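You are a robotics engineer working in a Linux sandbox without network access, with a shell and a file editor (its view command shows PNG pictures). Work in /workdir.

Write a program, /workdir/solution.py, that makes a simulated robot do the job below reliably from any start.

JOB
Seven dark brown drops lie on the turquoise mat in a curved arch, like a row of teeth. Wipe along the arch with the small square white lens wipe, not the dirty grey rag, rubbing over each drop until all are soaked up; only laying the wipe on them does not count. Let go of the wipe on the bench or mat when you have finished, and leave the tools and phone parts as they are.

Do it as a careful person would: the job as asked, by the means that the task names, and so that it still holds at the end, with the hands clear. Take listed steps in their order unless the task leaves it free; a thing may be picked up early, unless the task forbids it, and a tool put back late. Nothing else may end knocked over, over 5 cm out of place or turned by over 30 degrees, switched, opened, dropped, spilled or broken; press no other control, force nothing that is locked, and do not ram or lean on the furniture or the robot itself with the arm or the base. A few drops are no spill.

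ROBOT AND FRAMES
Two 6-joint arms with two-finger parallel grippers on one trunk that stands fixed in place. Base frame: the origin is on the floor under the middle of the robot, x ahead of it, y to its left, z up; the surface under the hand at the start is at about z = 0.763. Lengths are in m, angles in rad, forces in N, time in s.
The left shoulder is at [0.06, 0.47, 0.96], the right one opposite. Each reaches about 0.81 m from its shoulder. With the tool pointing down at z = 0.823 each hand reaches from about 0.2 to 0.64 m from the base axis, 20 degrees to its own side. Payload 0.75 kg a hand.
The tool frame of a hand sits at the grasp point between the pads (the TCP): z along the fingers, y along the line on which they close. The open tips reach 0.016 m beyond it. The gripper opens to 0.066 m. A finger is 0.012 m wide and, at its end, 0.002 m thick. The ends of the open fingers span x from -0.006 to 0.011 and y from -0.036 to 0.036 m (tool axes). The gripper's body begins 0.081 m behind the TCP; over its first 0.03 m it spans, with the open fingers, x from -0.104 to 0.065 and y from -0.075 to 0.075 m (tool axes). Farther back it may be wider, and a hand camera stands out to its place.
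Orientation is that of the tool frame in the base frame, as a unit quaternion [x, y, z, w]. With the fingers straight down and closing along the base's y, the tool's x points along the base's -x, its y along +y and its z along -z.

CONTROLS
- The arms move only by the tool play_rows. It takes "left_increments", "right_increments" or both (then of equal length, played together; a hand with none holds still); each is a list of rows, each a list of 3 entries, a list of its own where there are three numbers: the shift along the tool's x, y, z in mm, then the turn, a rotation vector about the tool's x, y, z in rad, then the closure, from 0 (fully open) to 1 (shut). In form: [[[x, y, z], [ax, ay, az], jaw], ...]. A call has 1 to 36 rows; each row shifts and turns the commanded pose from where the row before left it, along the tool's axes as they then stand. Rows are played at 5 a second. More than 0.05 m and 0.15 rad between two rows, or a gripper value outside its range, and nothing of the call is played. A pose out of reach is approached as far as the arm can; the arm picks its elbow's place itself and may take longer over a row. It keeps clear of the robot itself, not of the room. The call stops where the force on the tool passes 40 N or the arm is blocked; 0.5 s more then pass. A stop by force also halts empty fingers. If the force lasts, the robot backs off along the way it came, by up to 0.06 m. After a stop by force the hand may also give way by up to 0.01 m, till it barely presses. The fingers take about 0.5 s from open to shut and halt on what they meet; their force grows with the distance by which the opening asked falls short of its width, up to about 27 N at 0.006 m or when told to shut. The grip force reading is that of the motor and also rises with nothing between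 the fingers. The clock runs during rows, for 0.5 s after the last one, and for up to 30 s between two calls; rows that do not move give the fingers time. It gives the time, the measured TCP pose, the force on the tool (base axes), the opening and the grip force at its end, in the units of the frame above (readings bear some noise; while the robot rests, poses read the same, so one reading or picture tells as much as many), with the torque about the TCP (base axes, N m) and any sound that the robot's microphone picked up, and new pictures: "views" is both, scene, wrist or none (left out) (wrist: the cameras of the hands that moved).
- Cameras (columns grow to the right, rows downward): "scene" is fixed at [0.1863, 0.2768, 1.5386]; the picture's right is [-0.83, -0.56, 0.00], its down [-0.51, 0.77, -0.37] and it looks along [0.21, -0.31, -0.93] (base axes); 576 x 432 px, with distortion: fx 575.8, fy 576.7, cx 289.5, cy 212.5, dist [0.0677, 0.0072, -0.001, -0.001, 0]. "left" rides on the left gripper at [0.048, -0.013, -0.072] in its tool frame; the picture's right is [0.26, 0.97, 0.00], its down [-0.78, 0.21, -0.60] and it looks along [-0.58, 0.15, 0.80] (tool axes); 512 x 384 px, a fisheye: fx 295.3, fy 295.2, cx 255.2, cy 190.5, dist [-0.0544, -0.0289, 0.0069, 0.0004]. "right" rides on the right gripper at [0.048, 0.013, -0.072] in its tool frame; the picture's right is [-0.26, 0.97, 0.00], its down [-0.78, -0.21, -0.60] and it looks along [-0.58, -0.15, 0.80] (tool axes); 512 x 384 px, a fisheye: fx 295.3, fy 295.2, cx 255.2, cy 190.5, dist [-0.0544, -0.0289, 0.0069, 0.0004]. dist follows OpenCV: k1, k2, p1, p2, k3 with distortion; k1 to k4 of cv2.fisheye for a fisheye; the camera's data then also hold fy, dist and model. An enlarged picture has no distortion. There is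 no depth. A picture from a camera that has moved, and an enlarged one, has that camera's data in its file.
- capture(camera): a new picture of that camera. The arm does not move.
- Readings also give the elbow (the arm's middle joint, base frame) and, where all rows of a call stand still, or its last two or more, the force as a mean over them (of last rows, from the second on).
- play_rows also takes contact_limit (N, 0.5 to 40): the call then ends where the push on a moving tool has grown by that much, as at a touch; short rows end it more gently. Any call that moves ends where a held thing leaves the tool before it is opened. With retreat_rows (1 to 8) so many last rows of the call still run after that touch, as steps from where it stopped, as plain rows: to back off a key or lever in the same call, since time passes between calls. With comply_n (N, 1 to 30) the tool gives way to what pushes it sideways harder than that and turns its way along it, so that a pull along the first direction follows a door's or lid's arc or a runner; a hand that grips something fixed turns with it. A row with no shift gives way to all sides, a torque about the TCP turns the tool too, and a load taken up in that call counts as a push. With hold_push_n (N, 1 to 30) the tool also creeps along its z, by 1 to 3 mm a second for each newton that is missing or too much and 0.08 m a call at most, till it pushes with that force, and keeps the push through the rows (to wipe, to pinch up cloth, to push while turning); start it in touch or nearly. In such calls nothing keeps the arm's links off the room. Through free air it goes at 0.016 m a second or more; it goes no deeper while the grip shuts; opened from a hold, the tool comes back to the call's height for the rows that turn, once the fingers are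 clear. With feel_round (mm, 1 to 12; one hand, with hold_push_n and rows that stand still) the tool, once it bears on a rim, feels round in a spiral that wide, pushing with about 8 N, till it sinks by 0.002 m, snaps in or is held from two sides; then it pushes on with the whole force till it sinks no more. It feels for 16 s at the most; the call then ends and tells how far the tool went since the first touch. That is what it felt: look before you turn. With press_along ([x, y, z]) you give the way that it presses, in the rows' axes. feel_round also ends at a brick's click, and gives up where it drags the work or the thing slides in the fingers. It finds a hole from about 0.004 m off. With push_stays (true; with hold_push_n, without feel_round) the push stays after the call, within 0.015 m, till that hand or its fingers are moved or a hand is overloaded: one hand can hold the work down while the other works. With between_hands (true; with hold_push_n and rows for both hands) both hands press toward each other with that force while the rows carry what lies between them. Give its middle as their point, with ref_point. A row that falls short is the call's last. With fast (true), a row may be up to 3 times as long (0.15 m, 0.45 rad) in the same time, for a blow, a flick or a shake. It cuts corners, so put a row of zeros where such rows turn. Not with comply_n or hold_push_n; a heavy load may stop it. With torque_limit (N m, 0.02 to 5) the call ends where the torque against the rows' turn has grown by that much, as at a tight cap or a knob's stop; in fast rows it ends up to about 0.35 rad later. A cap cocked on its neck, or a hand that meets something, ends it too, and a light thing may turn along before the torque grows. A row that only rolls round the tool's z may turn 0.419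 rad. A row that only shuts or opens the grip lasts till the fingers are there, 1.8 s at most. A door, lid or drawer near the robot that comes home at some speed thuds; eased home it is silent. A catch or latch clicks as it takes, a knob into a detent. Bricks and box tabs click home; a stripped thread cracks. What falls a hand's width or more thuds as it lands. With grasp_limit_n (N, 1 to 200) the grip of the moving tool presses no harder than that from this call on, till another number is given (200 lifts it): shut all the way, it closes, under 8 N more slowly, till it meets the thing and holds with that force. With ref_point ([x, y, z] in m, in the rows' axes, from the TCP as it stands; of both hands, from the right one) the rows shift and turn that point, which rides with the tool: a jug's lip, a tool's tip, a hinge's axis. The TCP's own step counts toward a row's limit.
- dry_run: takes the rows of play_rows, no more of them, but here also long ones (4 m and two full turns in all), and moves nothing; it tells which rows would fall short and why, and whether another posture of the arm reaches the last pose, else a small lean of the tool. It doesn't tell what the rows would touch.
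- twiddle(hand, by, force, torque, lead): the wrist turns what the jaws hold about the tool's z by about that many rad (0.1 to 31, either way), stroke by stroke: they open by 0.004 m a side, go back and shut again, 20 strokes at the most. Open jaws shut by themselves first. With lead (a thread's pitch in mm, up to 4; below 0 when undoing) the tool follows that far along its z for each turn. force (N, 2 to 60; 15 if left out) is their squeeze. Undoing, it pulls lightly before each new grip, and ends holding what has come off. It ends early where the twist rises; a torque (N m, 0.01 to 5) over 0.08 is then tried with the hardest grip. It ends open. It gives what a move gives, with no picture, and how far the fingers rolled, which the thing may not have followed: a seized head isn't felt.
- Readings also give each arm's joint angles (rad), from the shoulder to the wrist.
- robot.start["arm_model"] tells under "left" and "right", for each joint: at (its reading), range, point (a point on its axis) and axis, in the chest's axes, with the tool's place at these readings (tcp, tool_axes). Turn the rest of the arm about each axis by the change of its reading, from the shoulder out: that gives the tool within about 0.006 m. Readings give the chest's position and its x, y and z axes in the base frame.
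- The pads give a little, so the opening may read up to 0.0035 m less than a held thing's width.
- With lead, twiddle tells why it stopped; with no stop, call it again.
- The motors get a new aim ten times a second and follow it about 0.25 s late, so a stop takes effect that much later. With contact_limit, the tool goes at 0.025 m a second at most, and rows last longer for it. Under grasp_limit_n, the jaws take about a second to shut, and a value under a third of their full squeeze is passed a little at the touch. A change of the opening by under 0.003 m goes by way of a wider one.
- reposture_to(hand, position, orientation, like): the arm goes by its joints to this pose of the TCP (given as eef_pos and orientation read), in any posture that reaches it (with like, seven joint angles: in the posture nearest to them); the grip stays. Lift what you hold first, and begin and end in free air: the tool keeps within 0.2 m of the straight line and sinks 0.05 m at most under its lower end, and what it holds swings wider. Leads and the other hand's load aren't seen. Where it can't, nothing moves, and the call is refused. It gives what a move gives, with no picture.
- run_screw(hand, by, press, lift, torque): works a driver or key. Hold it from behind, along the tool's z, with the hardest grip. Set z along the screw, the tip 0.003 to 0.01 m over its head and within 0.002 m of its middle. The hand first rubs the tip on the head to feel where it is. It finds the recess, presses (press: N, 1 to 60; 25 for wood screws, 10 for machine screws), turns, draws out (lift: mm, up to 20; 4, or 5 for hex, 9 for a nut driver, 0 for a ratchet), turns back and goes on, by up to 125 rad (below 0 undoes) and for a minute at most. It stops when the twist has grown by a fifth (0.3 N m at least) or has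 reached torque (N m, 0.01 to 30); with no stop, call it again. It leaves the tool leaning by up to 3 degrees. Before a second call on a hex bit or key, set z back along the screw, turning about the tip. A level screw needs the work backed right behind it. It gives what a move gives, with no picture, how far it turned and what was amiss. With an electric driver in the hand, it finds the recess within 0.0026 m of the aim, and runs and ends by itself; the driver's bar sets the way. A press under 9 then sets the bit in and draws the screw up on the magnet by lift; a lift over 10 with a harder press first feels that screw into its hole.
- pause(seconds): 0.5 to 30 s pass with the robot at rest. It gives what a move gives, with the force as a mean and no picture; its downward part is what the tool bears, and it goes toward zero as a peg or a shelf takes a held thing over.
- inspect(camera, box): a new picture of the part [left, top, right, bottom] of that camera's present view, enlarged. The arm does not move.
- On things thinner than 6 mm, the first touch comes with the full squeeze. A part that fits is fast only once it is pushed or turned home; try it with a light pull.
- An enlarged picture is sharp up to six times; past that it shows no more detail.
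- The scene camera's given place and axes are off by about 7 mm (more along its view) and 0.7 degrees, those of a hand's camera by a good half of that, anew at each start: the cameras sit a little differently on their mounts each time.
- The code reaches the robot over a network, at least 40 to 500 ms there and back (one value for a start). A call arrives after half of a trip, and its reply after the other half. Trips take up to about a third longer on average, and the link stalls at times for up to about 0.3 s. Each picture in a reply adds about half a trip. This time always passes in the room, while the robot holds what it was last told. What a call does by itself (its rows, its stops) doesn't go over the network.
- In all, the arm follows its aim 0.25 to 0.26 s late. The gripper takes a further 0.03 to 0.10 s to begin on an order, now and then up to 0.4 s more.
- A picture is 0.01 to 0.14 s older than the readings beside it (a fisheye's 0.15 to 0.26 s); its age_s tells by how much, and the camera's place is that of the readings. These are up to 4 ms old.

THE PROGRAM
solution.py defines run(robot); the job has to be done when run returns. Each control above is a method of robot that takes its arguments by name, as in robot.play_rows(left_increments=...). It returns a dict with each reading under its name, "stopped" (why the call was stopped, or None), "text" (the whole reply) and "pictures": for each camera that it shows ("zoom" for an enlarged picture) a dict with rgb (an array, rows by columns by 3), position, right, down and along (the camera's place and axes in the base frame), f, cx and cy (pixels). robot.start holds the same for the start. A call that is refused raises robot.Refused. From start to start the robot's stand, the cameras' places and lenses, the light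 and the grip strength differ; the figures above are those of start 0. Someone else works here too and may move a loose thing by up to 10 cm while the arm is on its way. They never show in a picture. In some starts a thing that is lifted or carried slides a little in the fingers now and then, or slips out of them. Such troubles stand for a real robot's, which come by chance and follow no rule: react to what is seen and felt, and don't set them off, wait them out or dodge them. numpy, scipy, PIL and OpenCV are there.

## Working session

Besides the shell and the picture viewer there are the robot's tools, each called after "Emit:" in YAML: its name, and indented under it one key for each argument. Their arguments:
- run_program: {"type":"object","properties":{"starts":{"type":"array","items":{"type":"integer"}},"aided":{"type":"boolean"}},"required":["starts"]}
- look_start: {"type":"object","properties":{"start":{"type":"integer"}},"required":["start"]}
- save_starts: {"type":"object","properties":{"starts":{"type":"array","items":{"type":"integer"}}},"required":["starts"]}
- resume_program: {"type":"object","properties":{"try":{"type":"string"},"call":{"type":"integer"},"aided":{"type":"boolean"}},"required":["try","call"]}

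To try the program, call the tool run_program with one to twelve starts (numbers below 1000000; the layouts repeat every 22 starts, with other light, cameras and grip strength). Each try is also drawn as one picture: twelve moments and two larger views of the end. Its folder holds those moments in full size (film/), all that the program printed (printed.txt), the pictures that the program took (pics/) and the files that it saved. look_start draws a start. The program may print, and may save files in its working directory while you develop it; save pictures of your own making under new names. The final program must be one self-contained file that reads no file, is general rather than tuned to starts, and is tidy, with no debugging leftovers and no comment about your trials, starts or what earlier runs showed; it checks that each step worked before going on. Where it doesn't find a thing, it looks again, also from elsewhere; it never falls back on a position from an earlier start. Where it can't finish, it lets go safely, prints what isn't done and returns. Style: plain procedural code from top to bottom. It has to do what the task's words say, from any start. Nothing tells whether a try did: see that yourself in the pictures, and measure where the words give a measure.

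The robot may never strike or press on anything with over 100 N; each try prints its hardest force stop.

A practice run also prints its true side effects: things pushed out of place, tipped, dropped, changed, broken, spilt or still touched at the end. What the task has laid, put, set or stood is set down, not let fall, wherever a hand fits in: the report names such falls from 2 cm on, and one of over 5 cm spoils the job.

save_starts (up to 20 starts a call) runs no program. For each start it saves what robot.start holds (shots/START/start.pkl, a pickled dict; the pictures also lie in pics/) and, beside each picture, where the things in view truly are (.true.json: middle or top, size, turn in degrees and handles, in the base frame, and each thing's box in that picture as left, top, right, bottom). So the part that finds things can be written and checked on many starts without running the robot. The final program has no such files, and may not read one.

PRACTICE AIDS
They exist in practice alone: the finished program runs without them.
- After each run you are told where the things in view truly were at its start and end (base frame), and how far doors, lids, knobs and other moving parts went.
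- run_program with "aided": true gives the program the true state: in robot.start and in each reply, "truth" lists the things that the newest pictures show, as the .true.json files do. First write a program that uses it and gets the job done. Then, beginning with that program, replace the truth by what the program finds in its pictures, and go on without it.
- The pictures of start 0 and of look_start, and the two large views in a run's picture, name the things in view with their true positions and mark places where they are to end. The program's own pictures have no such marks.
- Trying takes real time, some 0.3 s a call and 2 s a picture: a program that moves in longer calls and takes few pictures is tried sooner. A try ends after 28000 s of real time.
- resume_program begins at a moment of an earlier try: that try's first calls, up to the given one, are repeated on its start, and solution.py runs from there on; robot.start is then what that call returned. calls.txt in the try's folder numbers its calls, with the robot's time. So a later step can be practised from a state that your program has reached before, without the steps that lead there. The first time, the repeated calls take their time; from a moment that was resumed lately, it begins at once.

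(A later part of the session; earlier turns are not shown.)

View /tmp/o.png

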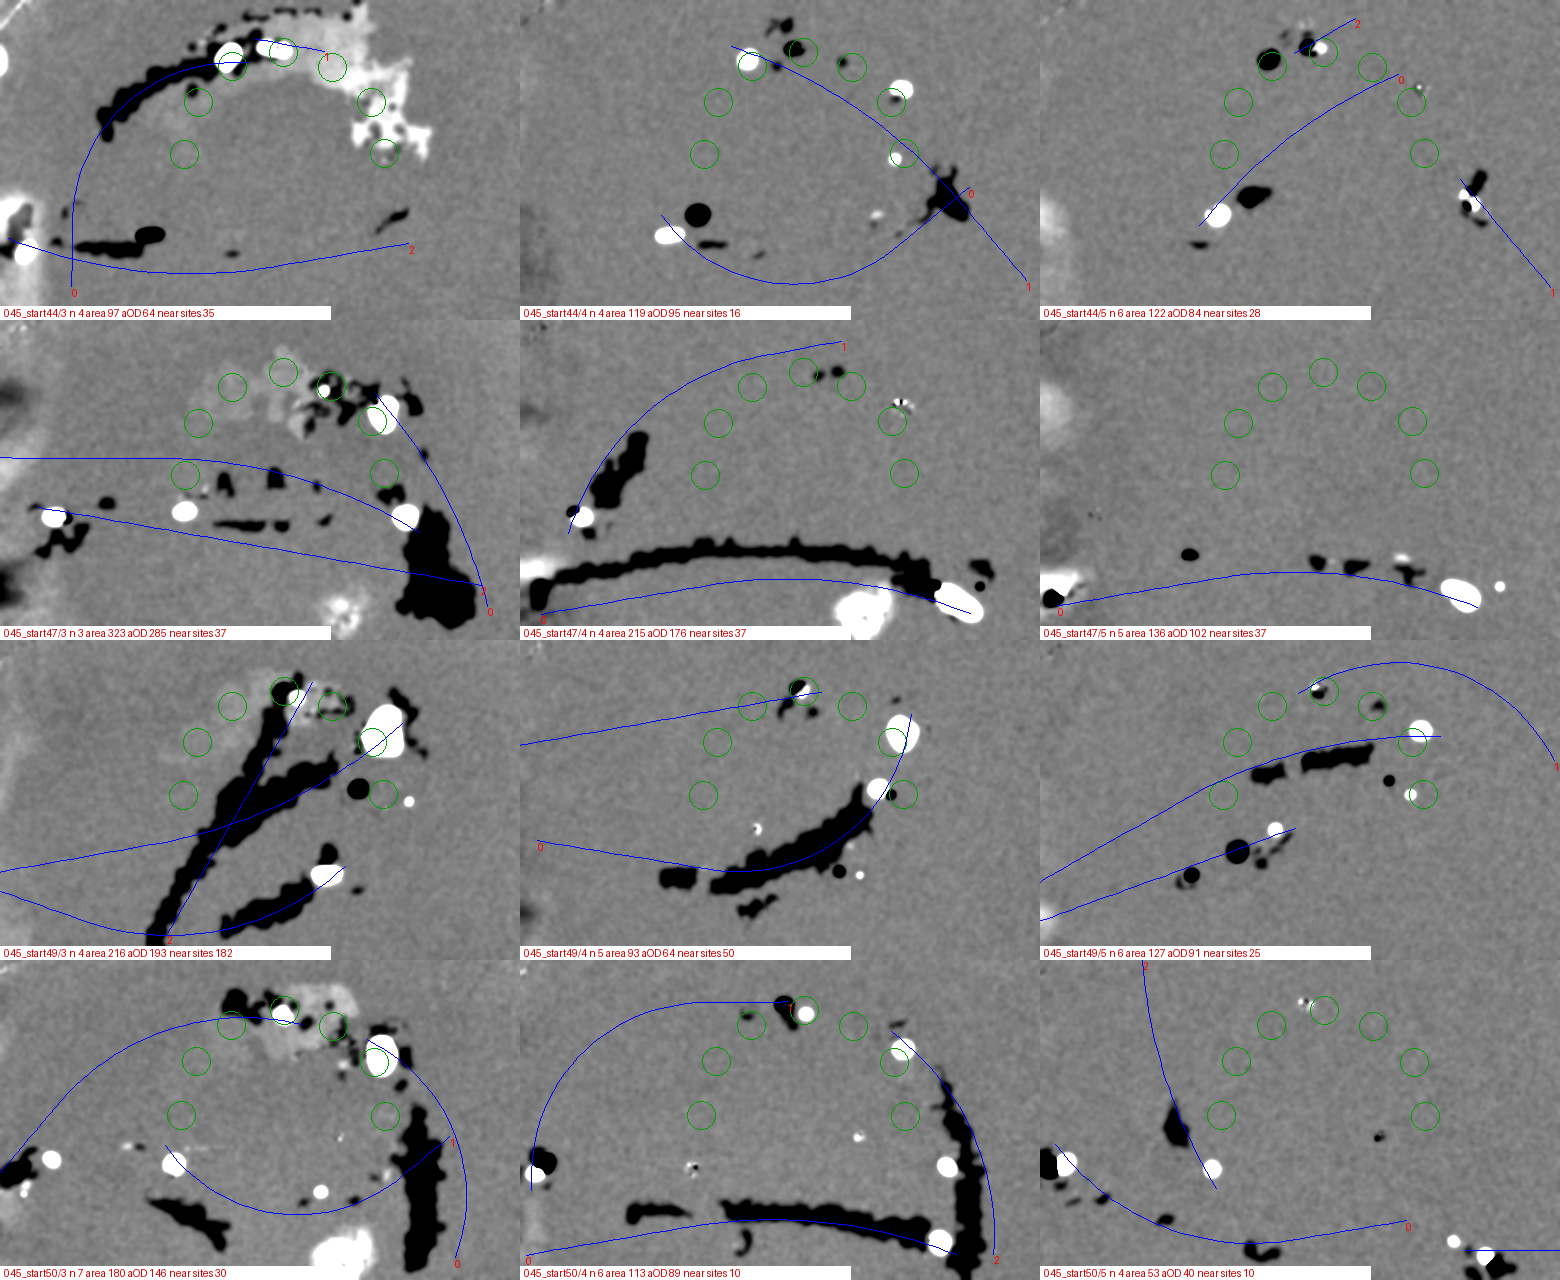

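View /tmp/h1.png

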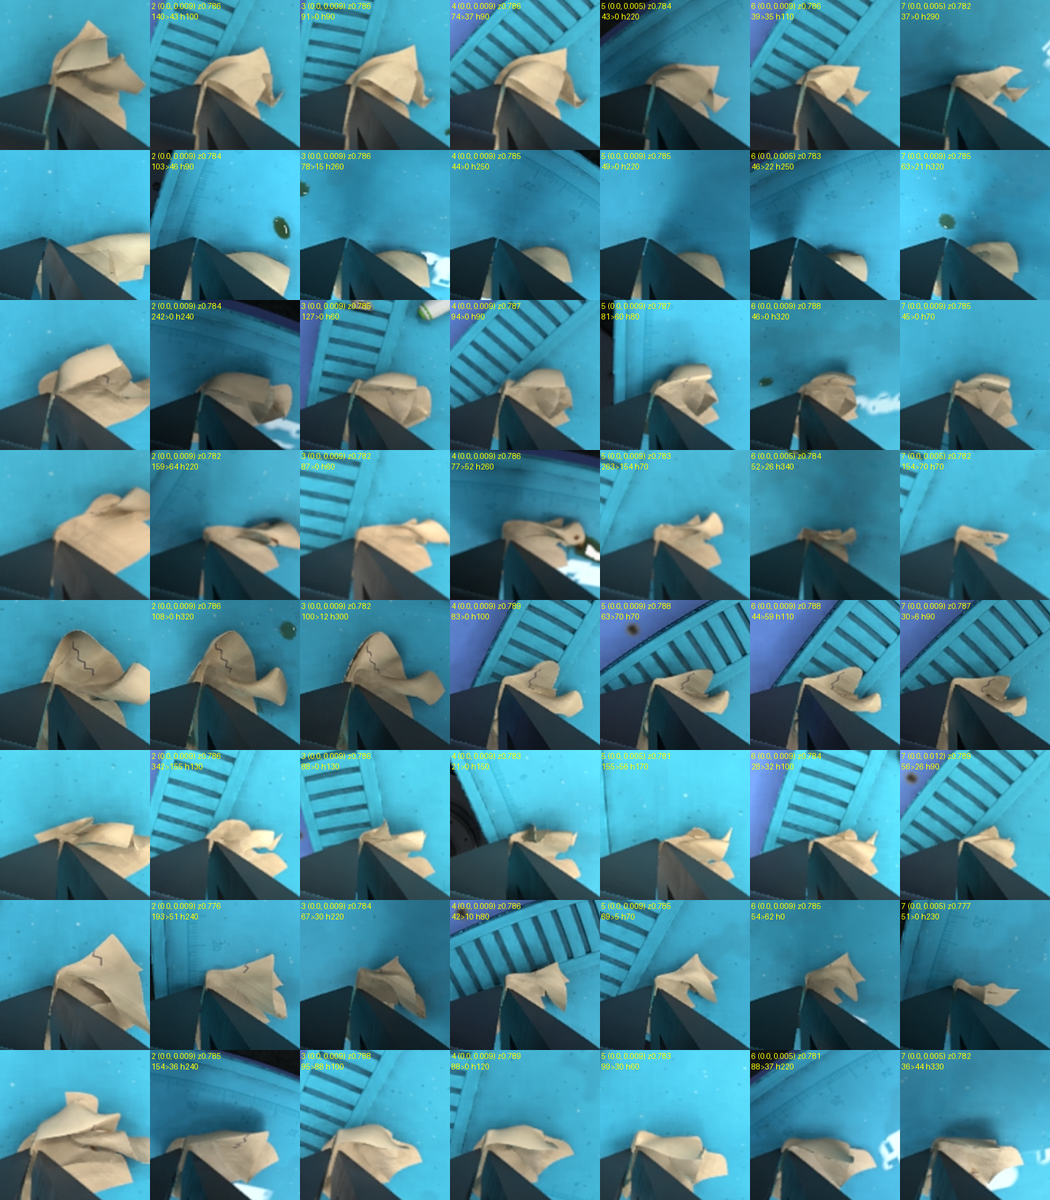

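```bash
cd /workdir; wc -l dev/main.py; cat dev/main.py
```

```text
570 dev/main.py
"""Wipe the arch of drops off the repair mat with the white lens wipe (left hand)."""
import cv2
import numpy as np
from scipy.ndimage import gaussian_filter1d
from scipy.spatial.transform import Rotation

MAT_Z = 0.763
TOUCH_Z = MAT_Z + 0.016                 # TCP height with the fingertips on the mat
LOW_Z = TOUCH_Z + 0.035                 # TCP height from which the hand comes down on the mat
HOP_Z = TOUCH_Z + 0.055                 # TCP height at which the wipe hangs clear of the mat
LOOK_Z = TOUCH_Z + 0.09                 # TCP height from which the hand camera sees the whole wipe
DOWN = np.diag([-1.0, 1.0, -1.0])       # fingers down, closing along the base's y
SHOULDER = np.array([0.06, 0.47])
REACH = 0.59                            # of the fingertips on the mat, from the shoulder
YAW_MIDDLE, YAW_RANGE = -0.8, 2.7       # how far the wrist can turn the hand about the vertical
RIGHT_PARK = [0.19, -0.18, 1.05]
LEFT_PARKS = [[0.36, 0.42, 1.0], [0.22, 0.3, 1.05], [0.42, 0.5, 1.05]]
SLACK = 0.0075                          # how far joint friction makes the tool trail its command
SAG = 0.004                             # how far it keeps the tool over its command going out, and under it coming in
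SLOPE = 0.03                            # how far the hand goes on while it lands
SOAK_SPEED = 0.012                      # slow enough for the wipe to soak up a drop rather than push it along
RUB_SPEED = 0.025                       # any faster, and the wipe skims over a droplet
LIFTS = [0.009, 0.005, 0.012]           # fingertips just off the mat let the wipe trail flat on it
TAIL = 0.025                            # how far the wipe trails behind the fingertips
SPECK = 4e-6                            # area under which a dot is not told from the grain of the mat
DROPS = 7
ROUNDS = 8

CELL = 0.0005                           # maps of the bench: columns run along x, rows along y
ORIGIN = np.array([0.15, -0.2])
GRID = ORIGIN + CELL * np.dstack(np.meshgrid(np.arange(1000), np.arange(1400)))
def log(*a):  # DEV
    with open('log.txt', 'a') as f: print(*[np.round(x, 4).tolist() if isinstance(x, np.ndarray) else x for x in a], file=f)  # DEV


# ---------------------------------------------------------------- seeing

def cells(points):
    """Column and row in the maps of base-frame points."""
    return np.clip(np.rint((np.asarray(points) - ORIGIN) / CELL), 0, [999, 1399]).astype(np.int32)


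def value_at(field, points):
    index = cells(points)
    return field[index[..., 1], index[..., 0]]


def disc(width):
    size = int(width / CELL) | 1
    return cv2.getStructuringElement(cv2.MORPH_ELLIPSE, (size, size))


def band(path, width):
    """Map of the ground along a path."""
    return cv2.polylines(np.zeros(GRID.shape[:2], np.uint8), [cells(path)], False, 1, int(width / CELL))


def project(picture, points):
    """Pixels at which points on the mat appear in a picture."""
    rays = np.concatenate([points, np.full_like(points[..., :1], MAT_Z)], -1) - picture["position"]
    x, y, z = (rays @ np.asarray(picture[axis]) for axis in ("right", "down", "along"))
    radius = np.maximum(np.hypot(x, y), 1e-9)
    angle = np.minimum(np.arctan2(radius, z), 1.2)
    k = picture.get("dist")
    if picture.get("model") == "fisheye":
        bent = angle * np.polyval([*k[::-1], 1], angle ** 2)
    elif k is not None:
        bent = np.tan(angle) * np.polyval([k[4], k[1], k[0], 1], np.tan(angle) ** 2)
    else:
        bent = np.tan(angle)
    return np.stack([picture["cx"] + picture["f"] * bent * x / radius,
                     picture["cy"] + picture.get("fy", picture["f"]) * bent * y / radius], -1)


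def top_view(picture, shift=0.0):
    """Maps of a picture: its shade, and where it shows mat, liquid, traces of it, and things of other colours."""
    pixels = project(picture, GRID - shift).astype(np.float32)
    colours = cv2.remap(picture["rgb"].astype(np.float32), pixels[..., 0], pixels[..., 1], cv2.INTER_LINEAR)
    colours = cv2.GaussianBlur(colours, (0, 0), 1.0)
    red, green, blue = colours.transpose(2, 0, 1)
    turquoise = (np.minimum(green, blue) > 1.5 * red) & (green > 0.74 * blue) & (blue > 0.9 * green) & (green > 45)
    mat_colour = np.median(colours[turquoise], axis=0) if turquoise.any() else np.inf
    r, g, b = (colours / mat_colour).transpose(2, 0, 1)
    liquid = (g > 1.13 * b) & (g < 0.8) & (r * b < 1.3 * g * g)
    pale = (red > 0.78 * blue) & (blue > 0.5 * red) & (r > 1.4)
    return {"shade": g, "mat": (g > 0.3) & (g > 0.78 * b) & (g < 1.13 * b) & (r < 1.5 * g),
            "liquid": liquid, "traces": liquid | (g > np.maximum(1.075, 0.835 + 0.3 * g) * b) & (green > 1.05 * red),
            "pale": pale, "white": pale & (g > 0.95), "tan": pale & (red > 1.06 * blue) & (green > 0.75 * red),
            "dark": (g < 0.85) & (r > 1.6 * g) & ~liquid}


def blobs(mask, operation, width):
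    """Middle, area and convex outline of each patch of a cleaned mask, the largest first."""
    mask = cv2.morphologyEx(mask.astype(np.uint8), operation, disc(width))
    found = []
    for outline in cv2.findContours(mask, cv2.RETR_EXTERNAL, cv2.CHAIN_APPROX_SIMPLE)[0]:
        hull = cv2.convexHull(outline)
        moments = cv2.moments(hull)
        if moments["m00"] > 0:
            middle = ORIGIN + CELL * np.array([moments["m10"], moments["m01"]]) / moments["m00"]
            found.append((middle, moments["m00"] * CELL ** 2, hull))
    return sorted(found, key=lambda blob: -blob[1])


def mat_around(view, middle, radius):
    """Share of a circle that lies on bare mat."""
    angles = np.arange(0, 6.2, 0.2)
    return value_at(view["mat"], middle + radius * np.column_stack([np.cos(angles), np.sin(angles)])).mean()


def find_drops(view):
    """The longest chain of drops with mat around them, in order from its left end to its right."""
    drops = np.array([middle for middle, area, _ in blobs(view["liquid"], cv2.MORPH_CLOSE, 0.003)
                      if 4e-5 < area < 3e-4 and mat_around(view, middle, 0.012) > 0.7])
    if len(drops) < 3:
        return np.zeros((0, 2))
    linked = np.linalg.matrix_power(np.linalg.norm(drops[:, None] - drops, axis=2) < 0.055, len(drops))
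    drops = drops[linked[np.argmax(linked.sum(axis=1))]]
    angles = np.arctan2(*(drops - drops.mean(axis=0)).T)
    order = np.argsort(angles)
    gaps = np.diff(angles[order], append=angles[order[0]] + 2 * np.pi)
    drops = np.roll(drops[order], -1 - np.argmax(gaps), axis=0)
    return drops if drops[0, 1] > drops[-1, 1] else drops[::-1]


def find_wipe(view, bench):
    """Middle of the wipe, or None; notes the yaw at which to pinch it.

    Dry, it is a white square, or a large pale thing on ground that was clear. Wet, it is a small tan wad.
    """
    for middle, area, hull in blobs(view["pale"], cv2.MORPH_OPEN, 0.009):
        if not 1.5e-3 < area < 9e-3 or np.linalg.norm(middle - bench["arch"].mean(axis=0)) > 0.24:
            continue
        sides = CELL * np.array(cv2.minAreaRect(hull)[1])
        square = area > max(3.5e-3, 0.8 * sides.prod()) and sides.max() < 1.5 * sides.min()
        if square and value_at(view["white"], middle) or value_at(bench["clear"], middle):
            bench["clear"] |= cv2.dilate(cv2.fillConvexPoly(np.zeros_like(bench["clear"]), hull, 1), disc(0.01))
            bench["pinch yaw"] = 0.0
            return middle
    for middle, area, hull in blobs(view["tan"], cv2.MORPH_CLOSE, 0.006):
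        if area > 3e-5 and value_at(cv2.erode(bench["clear"], disc(0.024)), middle):
            long_side = max(np.diff(cv2.boxPoints(cv2.minAreaRect(hull)), axis=0), key=np.linalg.norm)
            bench["pinch yaw"] = (np.arctan2(long_side[1], long_side[0]) + np.pi / 2) % np.pi - np.pi / 2
            return middle
    return None


def scene_view(robot, shift=0.0, around=None):
    """Top view from the scene camera, enlarged round a place if one is given."""
    picture = robot.start["pictures"]["scene"]
    if around is None:
        return top_view(robot.capture(camera="scene")["pictures"]["scene"], shift)
    corners = project(picture, around - shift + 0.115 * np.array([[-1, -1], [-1, 1], [1, -1], [1, 1]]))
    corners = np.clip(corners, 0, np.array(picture["rgb"].shape[1::-1]) - 1).astype(int)
    log("ZOOM")  # DEV
    box = corners.min(axis=0).tolist() + corners.max(axis=0).tolist()
    return top_view(robot.inspect(camera="scene", box=box)["pictures"]["zoom"], shift)


def hand_view(arm):
    arm["now"] = arm["robot"].pause(seconds=0.5)
    return top_view(arm["robot"].capture(camera="left")["pictures"]["left"])


# ---------------------------------------------------------------- moving
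# A pose is [x, y, z, roll, pitch, yaw] of the TCP; with all angles zero the hand stands as DOWN.

def axes_of(pose):
    return Rotation.from_euler("XYZ", pose[3:]).as_matrix() @ DOWN


def tcp(arm):
    return np.array(arm["now"][arm["hand"] + "_eef_pos"])


def aim_at_reading(arm):
    turn = Rotation.from_quat(arm["now"][arm["hand"] + "_orientation"]) * Rotation.from_matrix(DOWN)
    roll, pitch, yaw = turn.as_euler("XYZ")
    arm["aim"] = np.array([*tcp(arm), roll, pitch, np.unwrap([arm["aim"][5], yaw])[1]])


def new_arm(robot, hand):
    arm = {"robot": robot, "hand": hand, "now": robot.start, "jaw": 0.0, "aim": np.zeros(6)}
    aim_at_reading(arm)
    return arm


def play(arm, poses, push=None):
    """Lead the hand through poses, one a row, bearing down if a push is given; False if it did not get through."""
    down = (-axes_of(arm["aim"])[2]).tolist()
    options = {"hold_push_n": push, "press_along": down} if push else {}
    rows = []
    for pose in np.array(poses):
        if push:
            pose[2] = arm["aim"][2]
        axes = axes_of(arm["aim"])
        turn = Rotation.from_matrix(axes.T @ axes_of(pose)).as_rotvec()
        rows.append([(1000 * (pose - arm["aim"])[:3] @ axes).tolist(), turn.tolist(), arm["jaw"]])
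        arm["aim"] = pose
    arm["now"] = arm["robot"].play_rows(**{arm["hand"] + "_increments": rows}, views="none", **options)
    n = arm["now"]; h = arm["hand"]  # DEV
    log("   ", len(rows), push or "", "t", n["time"], tcp(arm), ((arm["aim"][:3] - tcp(arm)) * 1000).round(), arm["aim"][3:].round(2), "F", n[h + "_force"], "open", n[h + "_opening"], (n["stopped"] or "")[:200], "REACH" if "out of reach" in n["text"] else "", [k for k in n if len(k) > 28 and "allow" not in k] or "")  # DEV
    if arm["now"]["stopped"] or "out of reach" in arm["now"]["text"]:
        aim_at_reading(arm)
        return False
    if push:
        arm["aim"][2] = tcp(arm)[2] - 0.01
    return True


def evenly(points, lengths):
    """Points along a line of points, at most one apart when its pieces have these lengths."""
    along = np.concatenate([[0], np.cumsum(lengths)])
    marks = np.linspace(0, along[-1], int(along[-1]) + 2)
    return np.column_stack([np.interp(marks, along, axis) for axis in np.transpose(points)])


def follow(arm, poses, step, push=None):
    """Go through poses in rows of a length (one for all, or one for each), shorter where the hand turns."""
    poses = np.vstack([arm["aim"], poses])
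    change = np.diff(poses, axis=0)
    shifts = np.linalg.norm(change[:, :2] if push else change[:, :3], axis=1)
    rows = evenly(poses, np.maximum(shifts / step, np.linalg.norm(change[:, 3:], axis=1) / 0.135))[1:]
    return all(play(arm, part, push) for part in np.split(rows, range(len(rows) % 36 or 36, len(rows), 36)))


def move(arm, place, angles=(0, 0, 0), speed=0.13):
    """Go straight to a pose, and correct until the reading is near it."""
    target = np.array([*place, *angles], dtype=float)
    for _ in range(3):
        if follow(arm, target, speed / 5):
            if np.linalg.norm(place - tcp(arm)) < 0.022:
                return True
            target[:3] += np.clip(place - tcp(arm), -0.015, 0.015)
    return False


def rise(arm, height):
    return arm["aim"][2] >= height or move(arm, [*arm["aim"][:2], height], arm["aim"][3:], 0.075)


def touch_down(arm, place, angles):
    """Lower the fingertips onto the mat at a place, until they bear on it."""
    if not (move(arm, [*place, LOW_Z], angles) and move(arm, [*place, TOUCH_Z + 0.002], angles, 0.06)):
        return False
    for _ in range(4):
        before = tcp(arm)[2]
        play(arm, [arm["aim"]] * 3, push=4)
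        if tcp(arm)[2] < TOUCH_Z + 0.008 and before - tcp(arm)[2] < 0.002:
            return True
    return False


def unit(vectors):
    return vectors / np.linalg.norm(vectors, axis=-1, keepdims=True)


def left_of(ways):
    return ways[..., ::-1] * [-1, 1]


def yaw_along(ways):
    """Yaws at which the flat of the fingers faces these ways, in the turn that the wrist reaches best."""
    yaws = np.unwrap(np.arctan2(ways[:, 1], ways[:, 0])) + np.pi / 2
    return yaws - 2 * np.pi * np.round(((yaws.min() + yaws.max()) / 2 - YAW_MIDDLE) / (2 * np.pi))


def glide(arm, path, speeds, lift=0.0, push=None):
    """Land on a slope and rub along a path, at a speed for each of its points, bearing down if a push is given.

    The hand turns with the path, so that the wipe always trails behind it and is not rolled into a ball.
    It aims ahead by the slack of the joints, and points outward where the arm would else be stretched.
    """
    log("GLIDE", np.array(path))  # DEV
    marks = np.column_stack([path, np.broadcast_to(speeds, len(path))])
    marks = evenly(marks, np.linalg.norm(np.diff(path, axis=0), axis=1) / 0.002)
    points = marks[:, :2]
    ways = unit(gaussian_filter1d(np.gradient(points, axis=0), 5, axis=0, mode="nearest"))
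    outward = unit(points - SHOULDER)
    lean = outward * np.clip(4 * (np.linalg.norm(points - SHOULDER, axis=1, keepdims=True) - 0.53), 0, 0.3)
    out, left = (np.clip(3 * (ways * axis).sum(axis=1, keepdims=True), -1, 1) for axis in (outward, left_of(outward)))
    aims = points - (TOUCH_Z - MAT_Z) * lean + SLACK * (out * outward + left * left_of(outward))
    yaws = np.clip(yaw_along(ways), YAW_MIDDLE - YAW_RANGE, YAW_MIDDLE + YAW_RANGE)
    poses = np.column_stack([aims, TOUCH_Z + lift - SAG * out, lean[:, 1], -lean[:, 0], yaws])
    poses[0, 2] = TOUCH_Z + lift - 0.005

    if not (rise(arm, HOP_Z) and move(arm, [*aims[0] - SLOPE * ways[0], HOP_Z], poses[0, 3:])
            and follow(arm, poses[0], 0.015)):
        return False
    side = left_of(ways[0])
    poses[:, :2] += side * np.clip((aims[0] - SLACK * ways[0] - tcp(arm)[:2]) @ side, -0.01, 0.01)
    return follow(arm, poses[1:], marks[1:, 2] / 5, push) and np.linalg.norm(tcp(arm)[:2] - points[-1]) < 0.025


def holding(arm):
    return arm["jaw"] == 1.0 and 0.0003 < arm["now"]["left_opening"] < 0.015


def let_go(arm, place):
    """Open the fingers just over the mat, where nothing can fall from them."""
    move(arm, [*place, TOUCH_Z + 0.01], speed=0.06)
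    for arm["jaw"] in (0.8, 0.5):
        play(arm, [arm["aim"]] * 3)


# ---------------------------------------------------------------- the steps of the job

def study_bench(arm):
    """Find the arch, the wipe and the clear ground, in the frame in which the arm reads its own place."""
    robot = arm["robot"]
    arch = np.zeros((0, 2))
    for park in LEFT_PARKS:
        move(arm, park)
        picture = robot.capture(camera="scene")["pictures"]["scene"]
        rough = find_drops(top_view(picture))
        if len(rough):
            arch = max(arch, rough, find_drops(scene_view(robot, around=rough.mean(axis=0))), key=len)
        if len(arch) >= DROPS:
            break
    log("arch", arch)  # DEV
    if len(arch) < 4:
        return None

    # The hand camera, low over the drops, tells by how much the scene camera is off.
    for back, height in ((0.005, LOW_Z), (0.03, LOW_Z + 0.02), (-0.02, LOW_Z + 0.04)):
        above = arch.mean(axis=0) - [back, 0]
        move(arm, [*above, LOOK_Z + 0.04])
        move(arm, [*above, height], speed=0.1)
        seen = find_drops(hand_view(arm))
        pairs = (seen[:, None] - arch).reshape(-1, 2)
        agree = np.linalg.norm(pairs[:, None] - pairs, axis=2) < 0.007
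        if len(pairs) and agree.sum(axis=1).max() >= 4:
            break
    else:
        return None
    shift = np.median(pairs[agree[np.argmax(agree.sum(axis=1))]], axis=0)
    log("seen", seen, "shift", shift, "from", agree.sum(axis=1).max())  # DEV
    return map_bench(top_view(picture, shift), arch + shift, shift)


def map_bench(view, arch, shift):
    clear = cv2.morphologyEx(view["mat"].astype(np.uint8), cv2.MORPH_CLOSE, disc(0.003)) | band(arch, 0.03)
    bench = {"arch": arch, "shift": shift, "clear": clear, "rubbed": band(arch, 0.06),
             "home": arch[0] + [-0.02, 0.07]}
    bench["wipe"] = find_wipe(view, bench)
    patches = cv2.connectedComponents(cv2.morphologyEx(clear, cv2.MORPH_OPEN, disc(0.025)))[1]
    bench["clear"] = np.uint8(patches == value_at(patches, arch[len(arch) // 2]))
    return bench


def hover_over_wipe(arm, bench):
    """Bring the hand over the wipe and see that it is there; look for it afresh where it is not."""
    for park in [None] + LEFT_PARKS:
        if park is not None:
            rise(arm, LOOK_Z + 0.06)
            move(arm, park)
            bench["wipe"] = find_wipe(scene_view(arm["robot"], bench["shift"]), bench)
        for _ in range(3):
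            if bench["wipe"] is None:
                break
            move(arm, [*bench["wipe"] + [0.005, 0], LOOK_Z])
            seen = find_wipe(hand_view(arm), bench)
            log("wipe", bench["wipe"], "hand camera", seen)  # DEV
            if seen is not None and np.linalg.norm(seen - bench["wipe"]) < 0.016:
                return True
            bench["wipe"] = seen
    return False


def pick_up_wipe(arm, bench):
    """Pinch up a fold of the wipe. Both fingertips must bear on it, so each new try leans the hand anew."""
    for lean in (0, -0.05, 0.05, -0.09, 0.09, -0.025, 0.025, 0):
        if arm["jaw"] == 1.0:
            move(arm, [*bench["wipe"], HOP_Z])
            let_go(arm, bench["wipe"])
        arm["jaw"] = 0.0
        rise(arm, LOOK_Z)
        if not hover_over_wipe(arm, bench):
            return False
        arm["jaw"], yaw = 0.3, bench["pinch yaw"]
        if touch_down(arm, bench["wipe"] + [0.004, -0.004], (lean * np.cos(yaw), lean * np.sin(yaw), yaw)):
            arm["jaw"] = 1.0
            play(arm, [arm["aim"]] * 3)
            rise(arm, HOP_Z)
            log("PINCH", lean, holding(arm), arm["now"]["left_opening"], arm["now"]["left_grasp_force"])  # DEV
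            if holding(arm):
                return True
    return False


def rub(arm, bench, path, speeds, lift=0.0, push=None):
    """Rub along a path with the wipe; if the wipe is lost on the way, take it up again and repeat."""
    bench["rubbed"] |= band(path, 0.08)
    for _ in range(4):
        if not (holding(arm) or pick_up_wipe(arm, bench)):
            return False
        done = glide(arm, path, speeds, lift, push)
        arm["robot"].capture(camera="left"); log("HANDPIC")  # DEV
        bench["wipe"] = tcp(arm)[:2]
        rise(arm, HOP_Z)
        if holding(arm):
            return done
    return False


def rub_arch(arm, bench):
    """Rub slowly over the drops from the left end of the arch to its right, and back along a lane before it."""
    arch = bench["arch"]
    across = unit(arch[0] - arch[-1])
    inward = left_of(across)
    line = arch + 0.002 * unit(arch - (arch[0] + arch[-1]) / 2)
    turn = np.radians([0, 30, 60, 90])[:, None]
    bend = line[-1] + 0.025 * ((1 + np.sin(turn)) * inward + (1 - np.cos(turn)) * across)
    path = np.array([line[0] + 0.025 * inward, *line, *bend, arch[0] + 0.05 * inward + 0.085 * across])
    return rub(arm, bench, path, np.where(np.arange(len(path)) <= len(arch), SOAK_SPEED, RUB_SPEED), push=2)


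def survey(arm, bench):
    """Hold the wipe aside and look at the mat; None if the arm hides it from every place."""
    rise(arm, HOP_Z)
    aside = [*bench["home"] + [0.01, 0.05], LOOK_Z - 0.015]
    for place, roll in [(aside, -0.7)] + [(park, 0) for park in LEFT_PARKS]:
        move(arm, place, (roll, 0, 0))
        view = scene_view(arm["robot"], bench["shift"], bench["arch"].mean(axis=0) + [-0.03, 0.025])
        hidden = view["dark"] & band(bench["arch"], 0.05)
        log("hidden", hidden.sum() * CELL ** 2 * 1e6, "t", arm["now"]["time"])  # DEV
        if hidden.sum() * CELL ** 2 < 2e-4:
            return view
    return None


def find_puddles(bench, view):
    """Middle and area of the liquid that is left where the wipe has been, the largest puddle first."""
    hand = cv2.morphologyEx(np.uint8(view["dark"] | view["tan"]), cv2.MORPH_OPEN, disc(0.003))
    ground = bench["rubbed"] & cv2.erode(bench["clear"] & ~hand, disc(0.012))
    found = [(middle, area) for middle, area, _ in blobs(view["traces"] & ground, cv2.MORPH_CLOSE, 0.002)
             if area > SPECK]
    log("SURVEY area", round(sum(a for _, a in found) * 1e6), [(round(a * 1e6), *m.round(3).tolist()) for m, a in found])  # DEV
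    return found


def dry_ground(bench, view):
    """Map of the mat that has kept its shade; where it is damp it is a few percent darker, or it shines."""
    before, now = (cv2.GaussianBlur(v["shade"], (0, 0), 3) + 0.01 for v in (bench["before"], view))
    change = now / before
    change /= np.percentile(change[view["mat"] & bench["before"]["mat"]], 65)
    return np.uint8(np.abs(change - 1) < 0.03)


def stroke_through(bench, dry, puddle, area, tried, yaw):
    """The stroke through a puddle that best rubs it out on dry mat and keeps clear of other things, or None.

    A full wipe pushes liquid along: it gathers more on damp mat, and loses it on dry mat.
    A puddle that has outlasted strokes along the tried ways is met from another side.
    """
    room = CELL * cv2.distanceTransform(bench["clear"], cv2.DIST_L2, 5)
    dryness = cv2.blur(np.float32(dry), (30, 30))
    near_arch = band(bench["arch"], 0.03)
    along = np.arange(-0.045, 0.22, 0.005)
    start, middle, tail = np.searchsorted(along, [-0.011, -0.001, TAIL - 0.001])
    margin = np.interp(along, [-0.045, -0.03, 0, 0.03], [0.01, 0.02, min(0.028, value_at(room, puddle) - 0.003), 0.028])
    best_cost, best = np.inf, None
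    for heading in np.radians(np.arange(0, 360, 10)):
        for curve in (0, 4, -4, 8, -8, 12, -12):
            angles = heading + curve * np.clip(along, 0, 0.13)
            ways = np.column_stack([np.cos(angles), np.sin(angles)])
            path = 0.005 * np.cumsum(ways, axis=0)
            path += puddle - path[middle]
            yaws = angles - heading + yaw_along(ways[:1])
            free = ((value_at(room, path) > margin) & (np.linalg.norm(path - SHOULDER, axis=1) < REACH)
                    & (np.abs(yaws - YAW_MIDDLE) < YAW_RANGE + 0.3))
            end = np.argmin(np.append(free, False))
            if end <= tail:
                continue
            swath = path[middle:end - (tail - middle) // 2]
            load = np.maximum(1e6 * area + 25 + np.cumsum(1.5 - 4.5 * value_at(dryness, swath)), 0)
            used = np.argmin(load)
            cost = (load[used] + 0.1 * used + 0.5 * value_at(near_arch, swath[:used]).sum() + 0.6 * abs(curve)
                    + abs(yaws[0] - yaw) + 30 * sum(max(way @ ways[0], 0) for way in tried))
            if cost < best_cost:
                best_cost, best = cost, (path + 0.003 * left_of(ways))[start:min(end, tail + used + 1)]
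    if best is not None: log("STROKE", puddle, round(area * 1e6), "heading", round(np.degrees(np.arctan2(*(best[1] - best[0])[::-1]))) % 360, "to", best[-1], "cost", round(best_cost, 1))  # DEV
    return best


def rub_leftovers(arm, bench):
    """Rub over whatever liquid is still to be seen; gives the puddles left at the end, or None if unseen."""
    strokes = []
    for rounds_left in range(ROUNDS, -1, -1):
        view = survey(arm, bench)
        puddles = view and find_puddles(bench, view)
        if not puddles or not rounds_left:
            return puddles
        dry = dry_ground(bench, view)
        passed = np.zeros_like(dry)
        for middle, area in puddles[:3]:
            tried = [way for place, way in strokes if np.linalg.norm(place - middle) < 0.008]
            path = stroke_through(bench, dry & ~passed, middle, area, tried, arm["aim"][5])
            if path is None or value_at(passed, middle):
                log("SKIP")  # DEV
                continue
            log("STYLE", 0, LIFTS[len(tried) % len(LIFTS)])  # DEV
            if not rub(arm, bench, path, RUB_SPEED, LIFTS[len(tried) % len(LIFTS)]) and not holding(arm):
                return puddles
            strokes.append((middle, unit(path[1] - path[0])))
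            passed |= band(path, 0.016)
        if not passed.any():
            return puddles


def put_down_wipe(arm, bench):
    """Trail the wipe onto the mat, ease the fingers open and draw them out of it; see that it stays behind.

    A wet wipe may cling to a finger. It is then rubbed off on the mat, each time another way.
    """
    for lift, way in ((LIFTS[0], [-1, 0]), (0.0, [0.7, -0.7]), (0.0, [-1, 0]), (0.0, [0, -1]), (0.0, [0.7, -0.7])):
        path = bench["home"] + np.outer([-0.005, 0.015, 0.045], way)
        glide(arm, path[:2], RUB_SPEED, lift)
        arm["jaw"] = 0.85
        play(arm, [arm["aim"]] * 3)
        move(arm, [*path[2], TOUCH_Z + lift], arm["aim"][3:], RUB_SPEED)
        rise(arm, LOW_Z)
        seen = []
        for aside in ([0.035, -0.015], [0.035, 0.015]):
            move(arm, [*bench["home"] + aside, LOW_Z + 0.01], speed=0.075)
            seen.append(find_wipe(hand_view(arm), bench))
        log("lying", *seen, bench["home"])  # DEV
        if all(place is not None for place in seen) and np.linalg.norm(seen[0] - seen[1]) < 0.012:
            return True
    return False


def wipe_drops(arm, bench):
    """Take up the wipe and rub until the mat is clean; tells what is not done, if anything."""
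    if not pick_up_wipe(arm, bench):
        return "the lens wipe could not be found and picked up, so no drop is wiped"
    bench["before"] = survey(arm, bench)
    if bench["before"] is None:
        return "the mat could not be seen, so no drop is wiped"
    if not (rub_arch(arm, bench) or holding(arm) and rub_arch(arm, bench)):
        return "the wipe could not be led along the whole arch"
    puddles = rub_leftovers(arm, bench)
    if puddles is None:
        return "the mat could not be seen after wiping, so liquid may be left"
    if puddles:
        return f"{len(puddles)} droplet(s), {1e6 * sum(area for _, area in puddles):.0f} mm2 in all, are left on the mat"
    return None


def run(robot):
    arm = new_arm(robot, "left")
    bench = None
    try:
        move(new_arm(robot, "right"), RIGHT_PARK)
        bench = study_bench(arm)
        undone = wipe_drops(arm, bench) if bench else "the arch of drops was not found, so nothing is wiped"
    except robot.Refused as refusal:
        aim_at_reading(arm)
        undone = f"the wiping broke off at a refused call ({refusal})"
    print(f"Not done: {undone}." if undone else "The arch is wiped, and no drop is to be seen on the mat.")

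    try:
        if arm["jaw"] == 1.0 and not put_down_wipe(arm, bench):
            print("Not done: the wipe was let go, but is not seen lying on the mat.")
        arm["jaw"] = 0.0
        rise(arm, LOOK_Z + 0.06)
        move(arm, LEFT_PARKS[0])
        robot.capture(camera="scene")  # DEV
    except robot.Refused as refusal:
        print(f"Not done: letting go and clearing the hand broke off at a refused call ({refusal}).")
```

```bash
cd /workdir/dev; cat var.py; echo ------; cat eff.py; echo ------; cat tot.py; echo -----; cat df.py; echo ----; cat sum.py; ls /workdir; ls /workdir/runs 2>/dev/null | tail -5
```

```text
"""var.py 'stmt using v' start...: solution.py = main.py with a per-start statement at the head of run()"""
import sys,pickle,numpy as np
s=open('/workdir/dev/main.py').read()
if len(sys.argv)>1:
    T=[np.round(pickle.load(open('/workdir/shots/%s/start.pkl'%k,'rb'))['left_eef_pos'],4).tolist() for k in sys.argv[2:]]
    s=s.replace('def run(robot):\n','def run(robot):\n    v = int(np.argmin(np.linalg.norm(np.array(%s) - robot.start["left_eef_pos"], axis=1))); log("variant", v)\n    globals().update(%s)\n'%(T,sys.argv[1]))
open('/workdir/solution.py','w').write(s)
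------
"""per-stroke effect: eff.py RUNPREFIX..."""
import sys,glob,re,ast,numpy as np
rows=[]
for pre in sys.argv[1:]:
  for d in sorted(glob.glob('/workdir/runs/%s*'%pre)):
    L=open(d+'/log.txt').read().splitlines(); pend=[]; rnd=0; k=0; inst=False
    for i,l in enumerate(L):
        if l.startswith('SURVEY'):
            S=ast.literal_eval(l[l.index('['):]); rnd+=1
            for p in pend:
                p['after']=sum(a for a,x,y in S if np.hypot(x-p['pos'][0],y-p['pos'][1])<0.008); rows.append(p)
            pend=[]
        if l.startswith('STROKE'):
            m=re.match(r'STROKE (\[.*?\]) (\d+) heading (\d+)',l)
            pend.append(dict(run=d.split('/')[-1],rnd=rnd,pos=ast.literal_eval(m[1]),area=int(m[2]),head=int(m[3]),stop=''))
        if l.startswith('SKIP') and L[i-1].startswith('STROKE'): pend.pop()
        if l.startswith('STYLE'): pend[-1]['style']=tuple(map(float,l.split()[1:]))
        if 'stopped' in l and pend: pend[-1]['stop']='STOP'
        if l.startswith('HANDPIC'):
            k+=1
            if pend:
                j=i-1; pend[-1]['z']=ast.literal_eval(re.search(r'\[.*?\]',L[j])[0])[2]; pend[-1]['k']=k; pend[-1]['open']=re.search(r'open (\S+)',L[j])[1]
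for p in rows:
    w=np.array(p['pos'])-[0.06,0.47]; p['out']=np.cos(np.radians(p['head'])-np.arctan2(w[1],w[0]))
if __name__=='__main__':
  for st in sorted({p.get('style') for p in rows}):
    print('STYLE',st)
    for p in sorted([p for p in rows if p.get('style')==st],key=lambda p:p['out']):
        print('  %s r%d k%2d out %5.2f head %3d z %.4f  %3d -> %3d  %s %s'%(p['run'][-7:],p['rnd'],p.get('k',0),p['out'],p['head'],p.get('z',0),p['area'],p['after'],'***' if p['after']<0.4*p['area'] else '*' if p['after']<0.75*p['area'] else '',p['stop']))
------
"""total optical load on the mat per survey (film and droplets apart), against the survey before wiping"""
import sys,glob,json,re,ast,numpy as np,cv2
sys.path.insert(0,'/workdir/dev')
import main as M
from PIL import Image
def lp(f):
    j=json.load(open(f[:-4]+'.json')); p={k:(np.array(v) if isinstance(v,list) else v) for k,v in j.items()}
    p['rgb']=np.array(Image.open(f).convert('RGB')); return p
for d in sys.argv[1:]:
  d='/workdir/runs/'+d; L=open(d+'/log.txt').read().splitlines()
  shift=np.array(ast.literal_eval(re.search(r'shift (\[.*?\])',[l for l in L if l.startswith('seen')][0]).group(1)))
  arch=np.array(ast.literal_eval([l for l in L if l.startswith('arch [')][0][5:]))+shift
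  fs=sorted(glob.glob(d+'/pics/*zoom.png'),key=lambda f:int(f.split('/')[-1].split('_')[0]))[1:]
  c=arch.mean(0)-[0.03,-0.008]; res=0.0005; W,H=480,290
  gy,gx=np.meshgrid(c[1]+res*(W/2-np.arange(W)),c[0]+res*(H/2-np.arange(H)))
  R=[]
  for f in fs:
    p=lp(f); uv=M.project(p,np.dstack([gx,gy])-shift).astype(np.float32)
    R.append(np.log(np.maximum(cv2.GaussianBlur(cv2.remap(p['rgb'].astype(np.float32),uv[...,0],uv[...,1],cv2.INTER_LINEAR),(0,0),0.7),1)))
  r0=R[0]; med=np.median(r0.reshape(-1,3),0); drop=(r0[...,2]<med[2]-0.15)&(np.linalg.norm(np.dstack([gx,gy])[:,:,None]-arch,axis=3).min(2)<0.014)
  m=cv2.dilate(drop.astype(np.uint8),np.ones((7,7)))
  bg=np.dstack([cv2.inpaint((r0[...,k]*1000).astype(np.float32),m,5,cv2.INPAINT_NS)/1000 for k in range(3)])
  ok=(np.abs(bg-med).max(2)<0.25)
  out=[]
  for r in R:
    od=bg-r; q=cv2.GaussianBlur(od[...,2].astype(np.float32),(0,0),3); dry=ok&(q<np.percentile(q[ok],30))&(q>np.percentile(q[ok],2))
    od-=od[dry].mean(0); q=cv2.GaussianBlur(od[...,2].astype(np.float32),(0,0),2)
    pud=cv2.dilate((ok&(od[...,2]>0.25)&(od[...,2]>od[...,0]+0.2)).astype(np.uint8),np.ones((5,5)))>0; film=ok&~pud&(q>0.022)&(q<0.2)
    out.append('%4d|%4d,%3d'%(od[...,1][pud].sum()/4,film.sum()/40,(od[...,2]-od[...,0])[film].sum()/4))
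    if r is R[0]: print(d[-11:],'drop OD',od[drop&(od[...,2]>1)].mean(0).round(2),'(droplet aOD g | film area/10, film aOD b-r)')
  print('  ',' '.join(out)); print('   film OD last',od[film].mean(0).round(3))
-----
"""rectified, contrast-enhanced surveys with the glides that led to them: ov.py RUN [first last]"""
import sys,glob,json,re,ast,numpy as np,cv2
sys.path.insert(0,'/workdir/dev')
import main as M
from PIL import Image,ImageDraw
def lp(f):
    j=json.load(open(f[:-4]+'.json')); p={k:(np.array(v) if isinstance(v,list) else v) for k,v in j.items()}
    p['rgb']=np.array(Image.open(f).convert('RGB')); return p
T=[]
for arg in sys.argv[1:]:
  d,*sel=arg.split(':'); d='/workdir/runs/'+d
  L=open(d+'/log.txt').read().splitlines()
  shift=np.array(ast.literal_eval(re.search(r'shift (\[.*?\])',[l for l in L if l.startswith('seen')][0]).group(1)))
  arch=np.array(ast.literal_eval([l for l in L if l.startswith('arch [')][0][5:]))+shift
  fs=sorted(glob.glob(d+'/pics/*zoom.png'),key=lambda f:int(f.split('/')[-1].split('_')[0]))
  S=[[]]
  for l in L:
    if l.startswith('ZOOM'): S.append([])
    if l.startswith('GLIDE'): S[-1].append(np.array(ast.literal_eval(l[6:])))
  S=S[:-1][-len(fs):] or [[]]*len(fs); fs=fs[-len(S):]
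  c=arch.mean(0)-[0.03,-0.012]; res=0.0005; W,H=520,320
  gy,gx=np.meshgrid(c[1]+res*(W/2-np.arange(W)),c[0]+res*(H/2-np.arange(H)))
  px=lambda p:((c[1]-p[1])/res+W/2,(c[0]-p[0])/res+H/2)
  for k in (eval('list(range(len(fs)))[%s]'%':'.join(sel)) if sel else range(len(fs))):
    p=lp(fs[k]); uv=M.project(p,np.dstack([gx,gy])-shift).astype(np.float32)
    im=cv2.remap(p['rgb'].astype(np.float32),uv[...,0],uv[...,1],cv2.INTER_LINEAR)
    R,G,B=im.transpose(2,0,1); mat=((G>1.5*R)&(B>1.5*R)&(B>0.95*G)&(G>60))
    yy,xx=np.mgrid[:H,:W]/500.; X=np.stack([xx**i*yy**j for i in range(4) for j in range(4-i)],-1); w=mat.copy()
    for _ in range(8):
        bg=X@np.linalg.lstsq(X[w],im[w],rcond=None)[0]; w=mat&(B>0.985*bg[...,2])&(B<1.06*bg[...,2])
    r=(im/np.maximum(bg,1)).astype(np.float32); rs=cv2.GaussianBlur(r,(0,0),0.7)
    pud=((r[...,2]<0.6)&(G>1.02*B)&(G>R)&(r[...,1]>0.17)).astype(np.uint8); pud[:15]=0; pud[:,:15]=0; out=[]
    for q in cv2.findContours(cv2.morphologyEx(pud,cv2.MORPH_CLOSE,np.ones((5,5))),cv2.RETR_EXTERNAL,cv2.CHAIN_APPROX_NONE)[0]:
        m=cv2.drawContours(np.zeros_like(pud),[cv2.convexHull(q)],-1,1,-1)>0
        if m.sum()>6:
            pos=np.array([gx[m].mean(),gy[m].mean()])
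            if pos[0]<arch[:,0].max()+0.022 and pos[1]>arch[-1,1]-0.075 and np.median(r[m&(pud>0)][:,0])<0.85: out.append((m.sum()*0.25,m.sum()*0.25*-np.log(np.percentile(r[m&(pud>0)][:,1],25)),np.linalg.norm(arch-pos,axis=1).min()))
    print('   ',[round(o[0]) for o in out])
    txt='%s/%d n %d area %d aOD %d near sites %d'%(d[-11:],k,len(out),sum(o[0] for o in out),sum(o[1] for o in out),sum(o[1] for o in out if o[2]<0.015)); print(txt)
    cur=cv2.GaussianBlur(r[...,2]+r[...,1],(0,0),1.8); old=globals().get('prev'); prev=cur
    if old is None or globals().get('pd')!=d: pd=d; continue
    I=Image.fromarray(np.clip(128+(cur/old-1)*3000,0,255).astype(np.uint8)).convert('RGB'); D=ImageDraw.Draw(I)
    for q in arch: x,y=px(q); D.ellipse([x-14,y-14,x+14,y+14],outline=(0,160,0))
    for i,s in enumerate(S[k]): D.line([px(q) for q in s],fill=(0,0,255)); D.text(px(s[-1]),str(i),fill=(255,0,0))
    D.rectangle([0,H-14,330,H],fill='white'); D.text((4,H-13),txt,fill=(200,0,0)); T.append(I)
n=min(3,len(T)); O=Image.new('RGB',(W*n,H*((len(T)+n-1)//n)))
for k,t in enumerate(T): O.paste(t,(W*(k%n),H*(k//n)))
O.save('/tmp/o.png')
----
import sys,re,glob
for d in sorted(glob.glob('/workdir/runs/%s_*'%sys.argv[1]),key=lambda d:int(d.split('start')[1])):
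    L=open(d+'/log.txt').read().splitlines()
    print(d.split('/')[-1],[l for l in L if l.startswith('variant')],'pinches',sum(l.startswith('PINCH') for l in L),'areas',[int(l.split()[2]) for l in L if l.startswith('SURVEY')],[l for l in L if l.startswith(('lying','put','arch r'))])
    S=[l for l in L if l.startswith('SURVEY')]
    if S: print('     ',S[-1][:230])
    for l in L:
        if 'stopped' in l or 'REACH' in l: print('     ',l[:150])
dev
pics
runs
shots
solution.py
start0
045_start47
045_start48
045_start49
045_start50
045_start51
```

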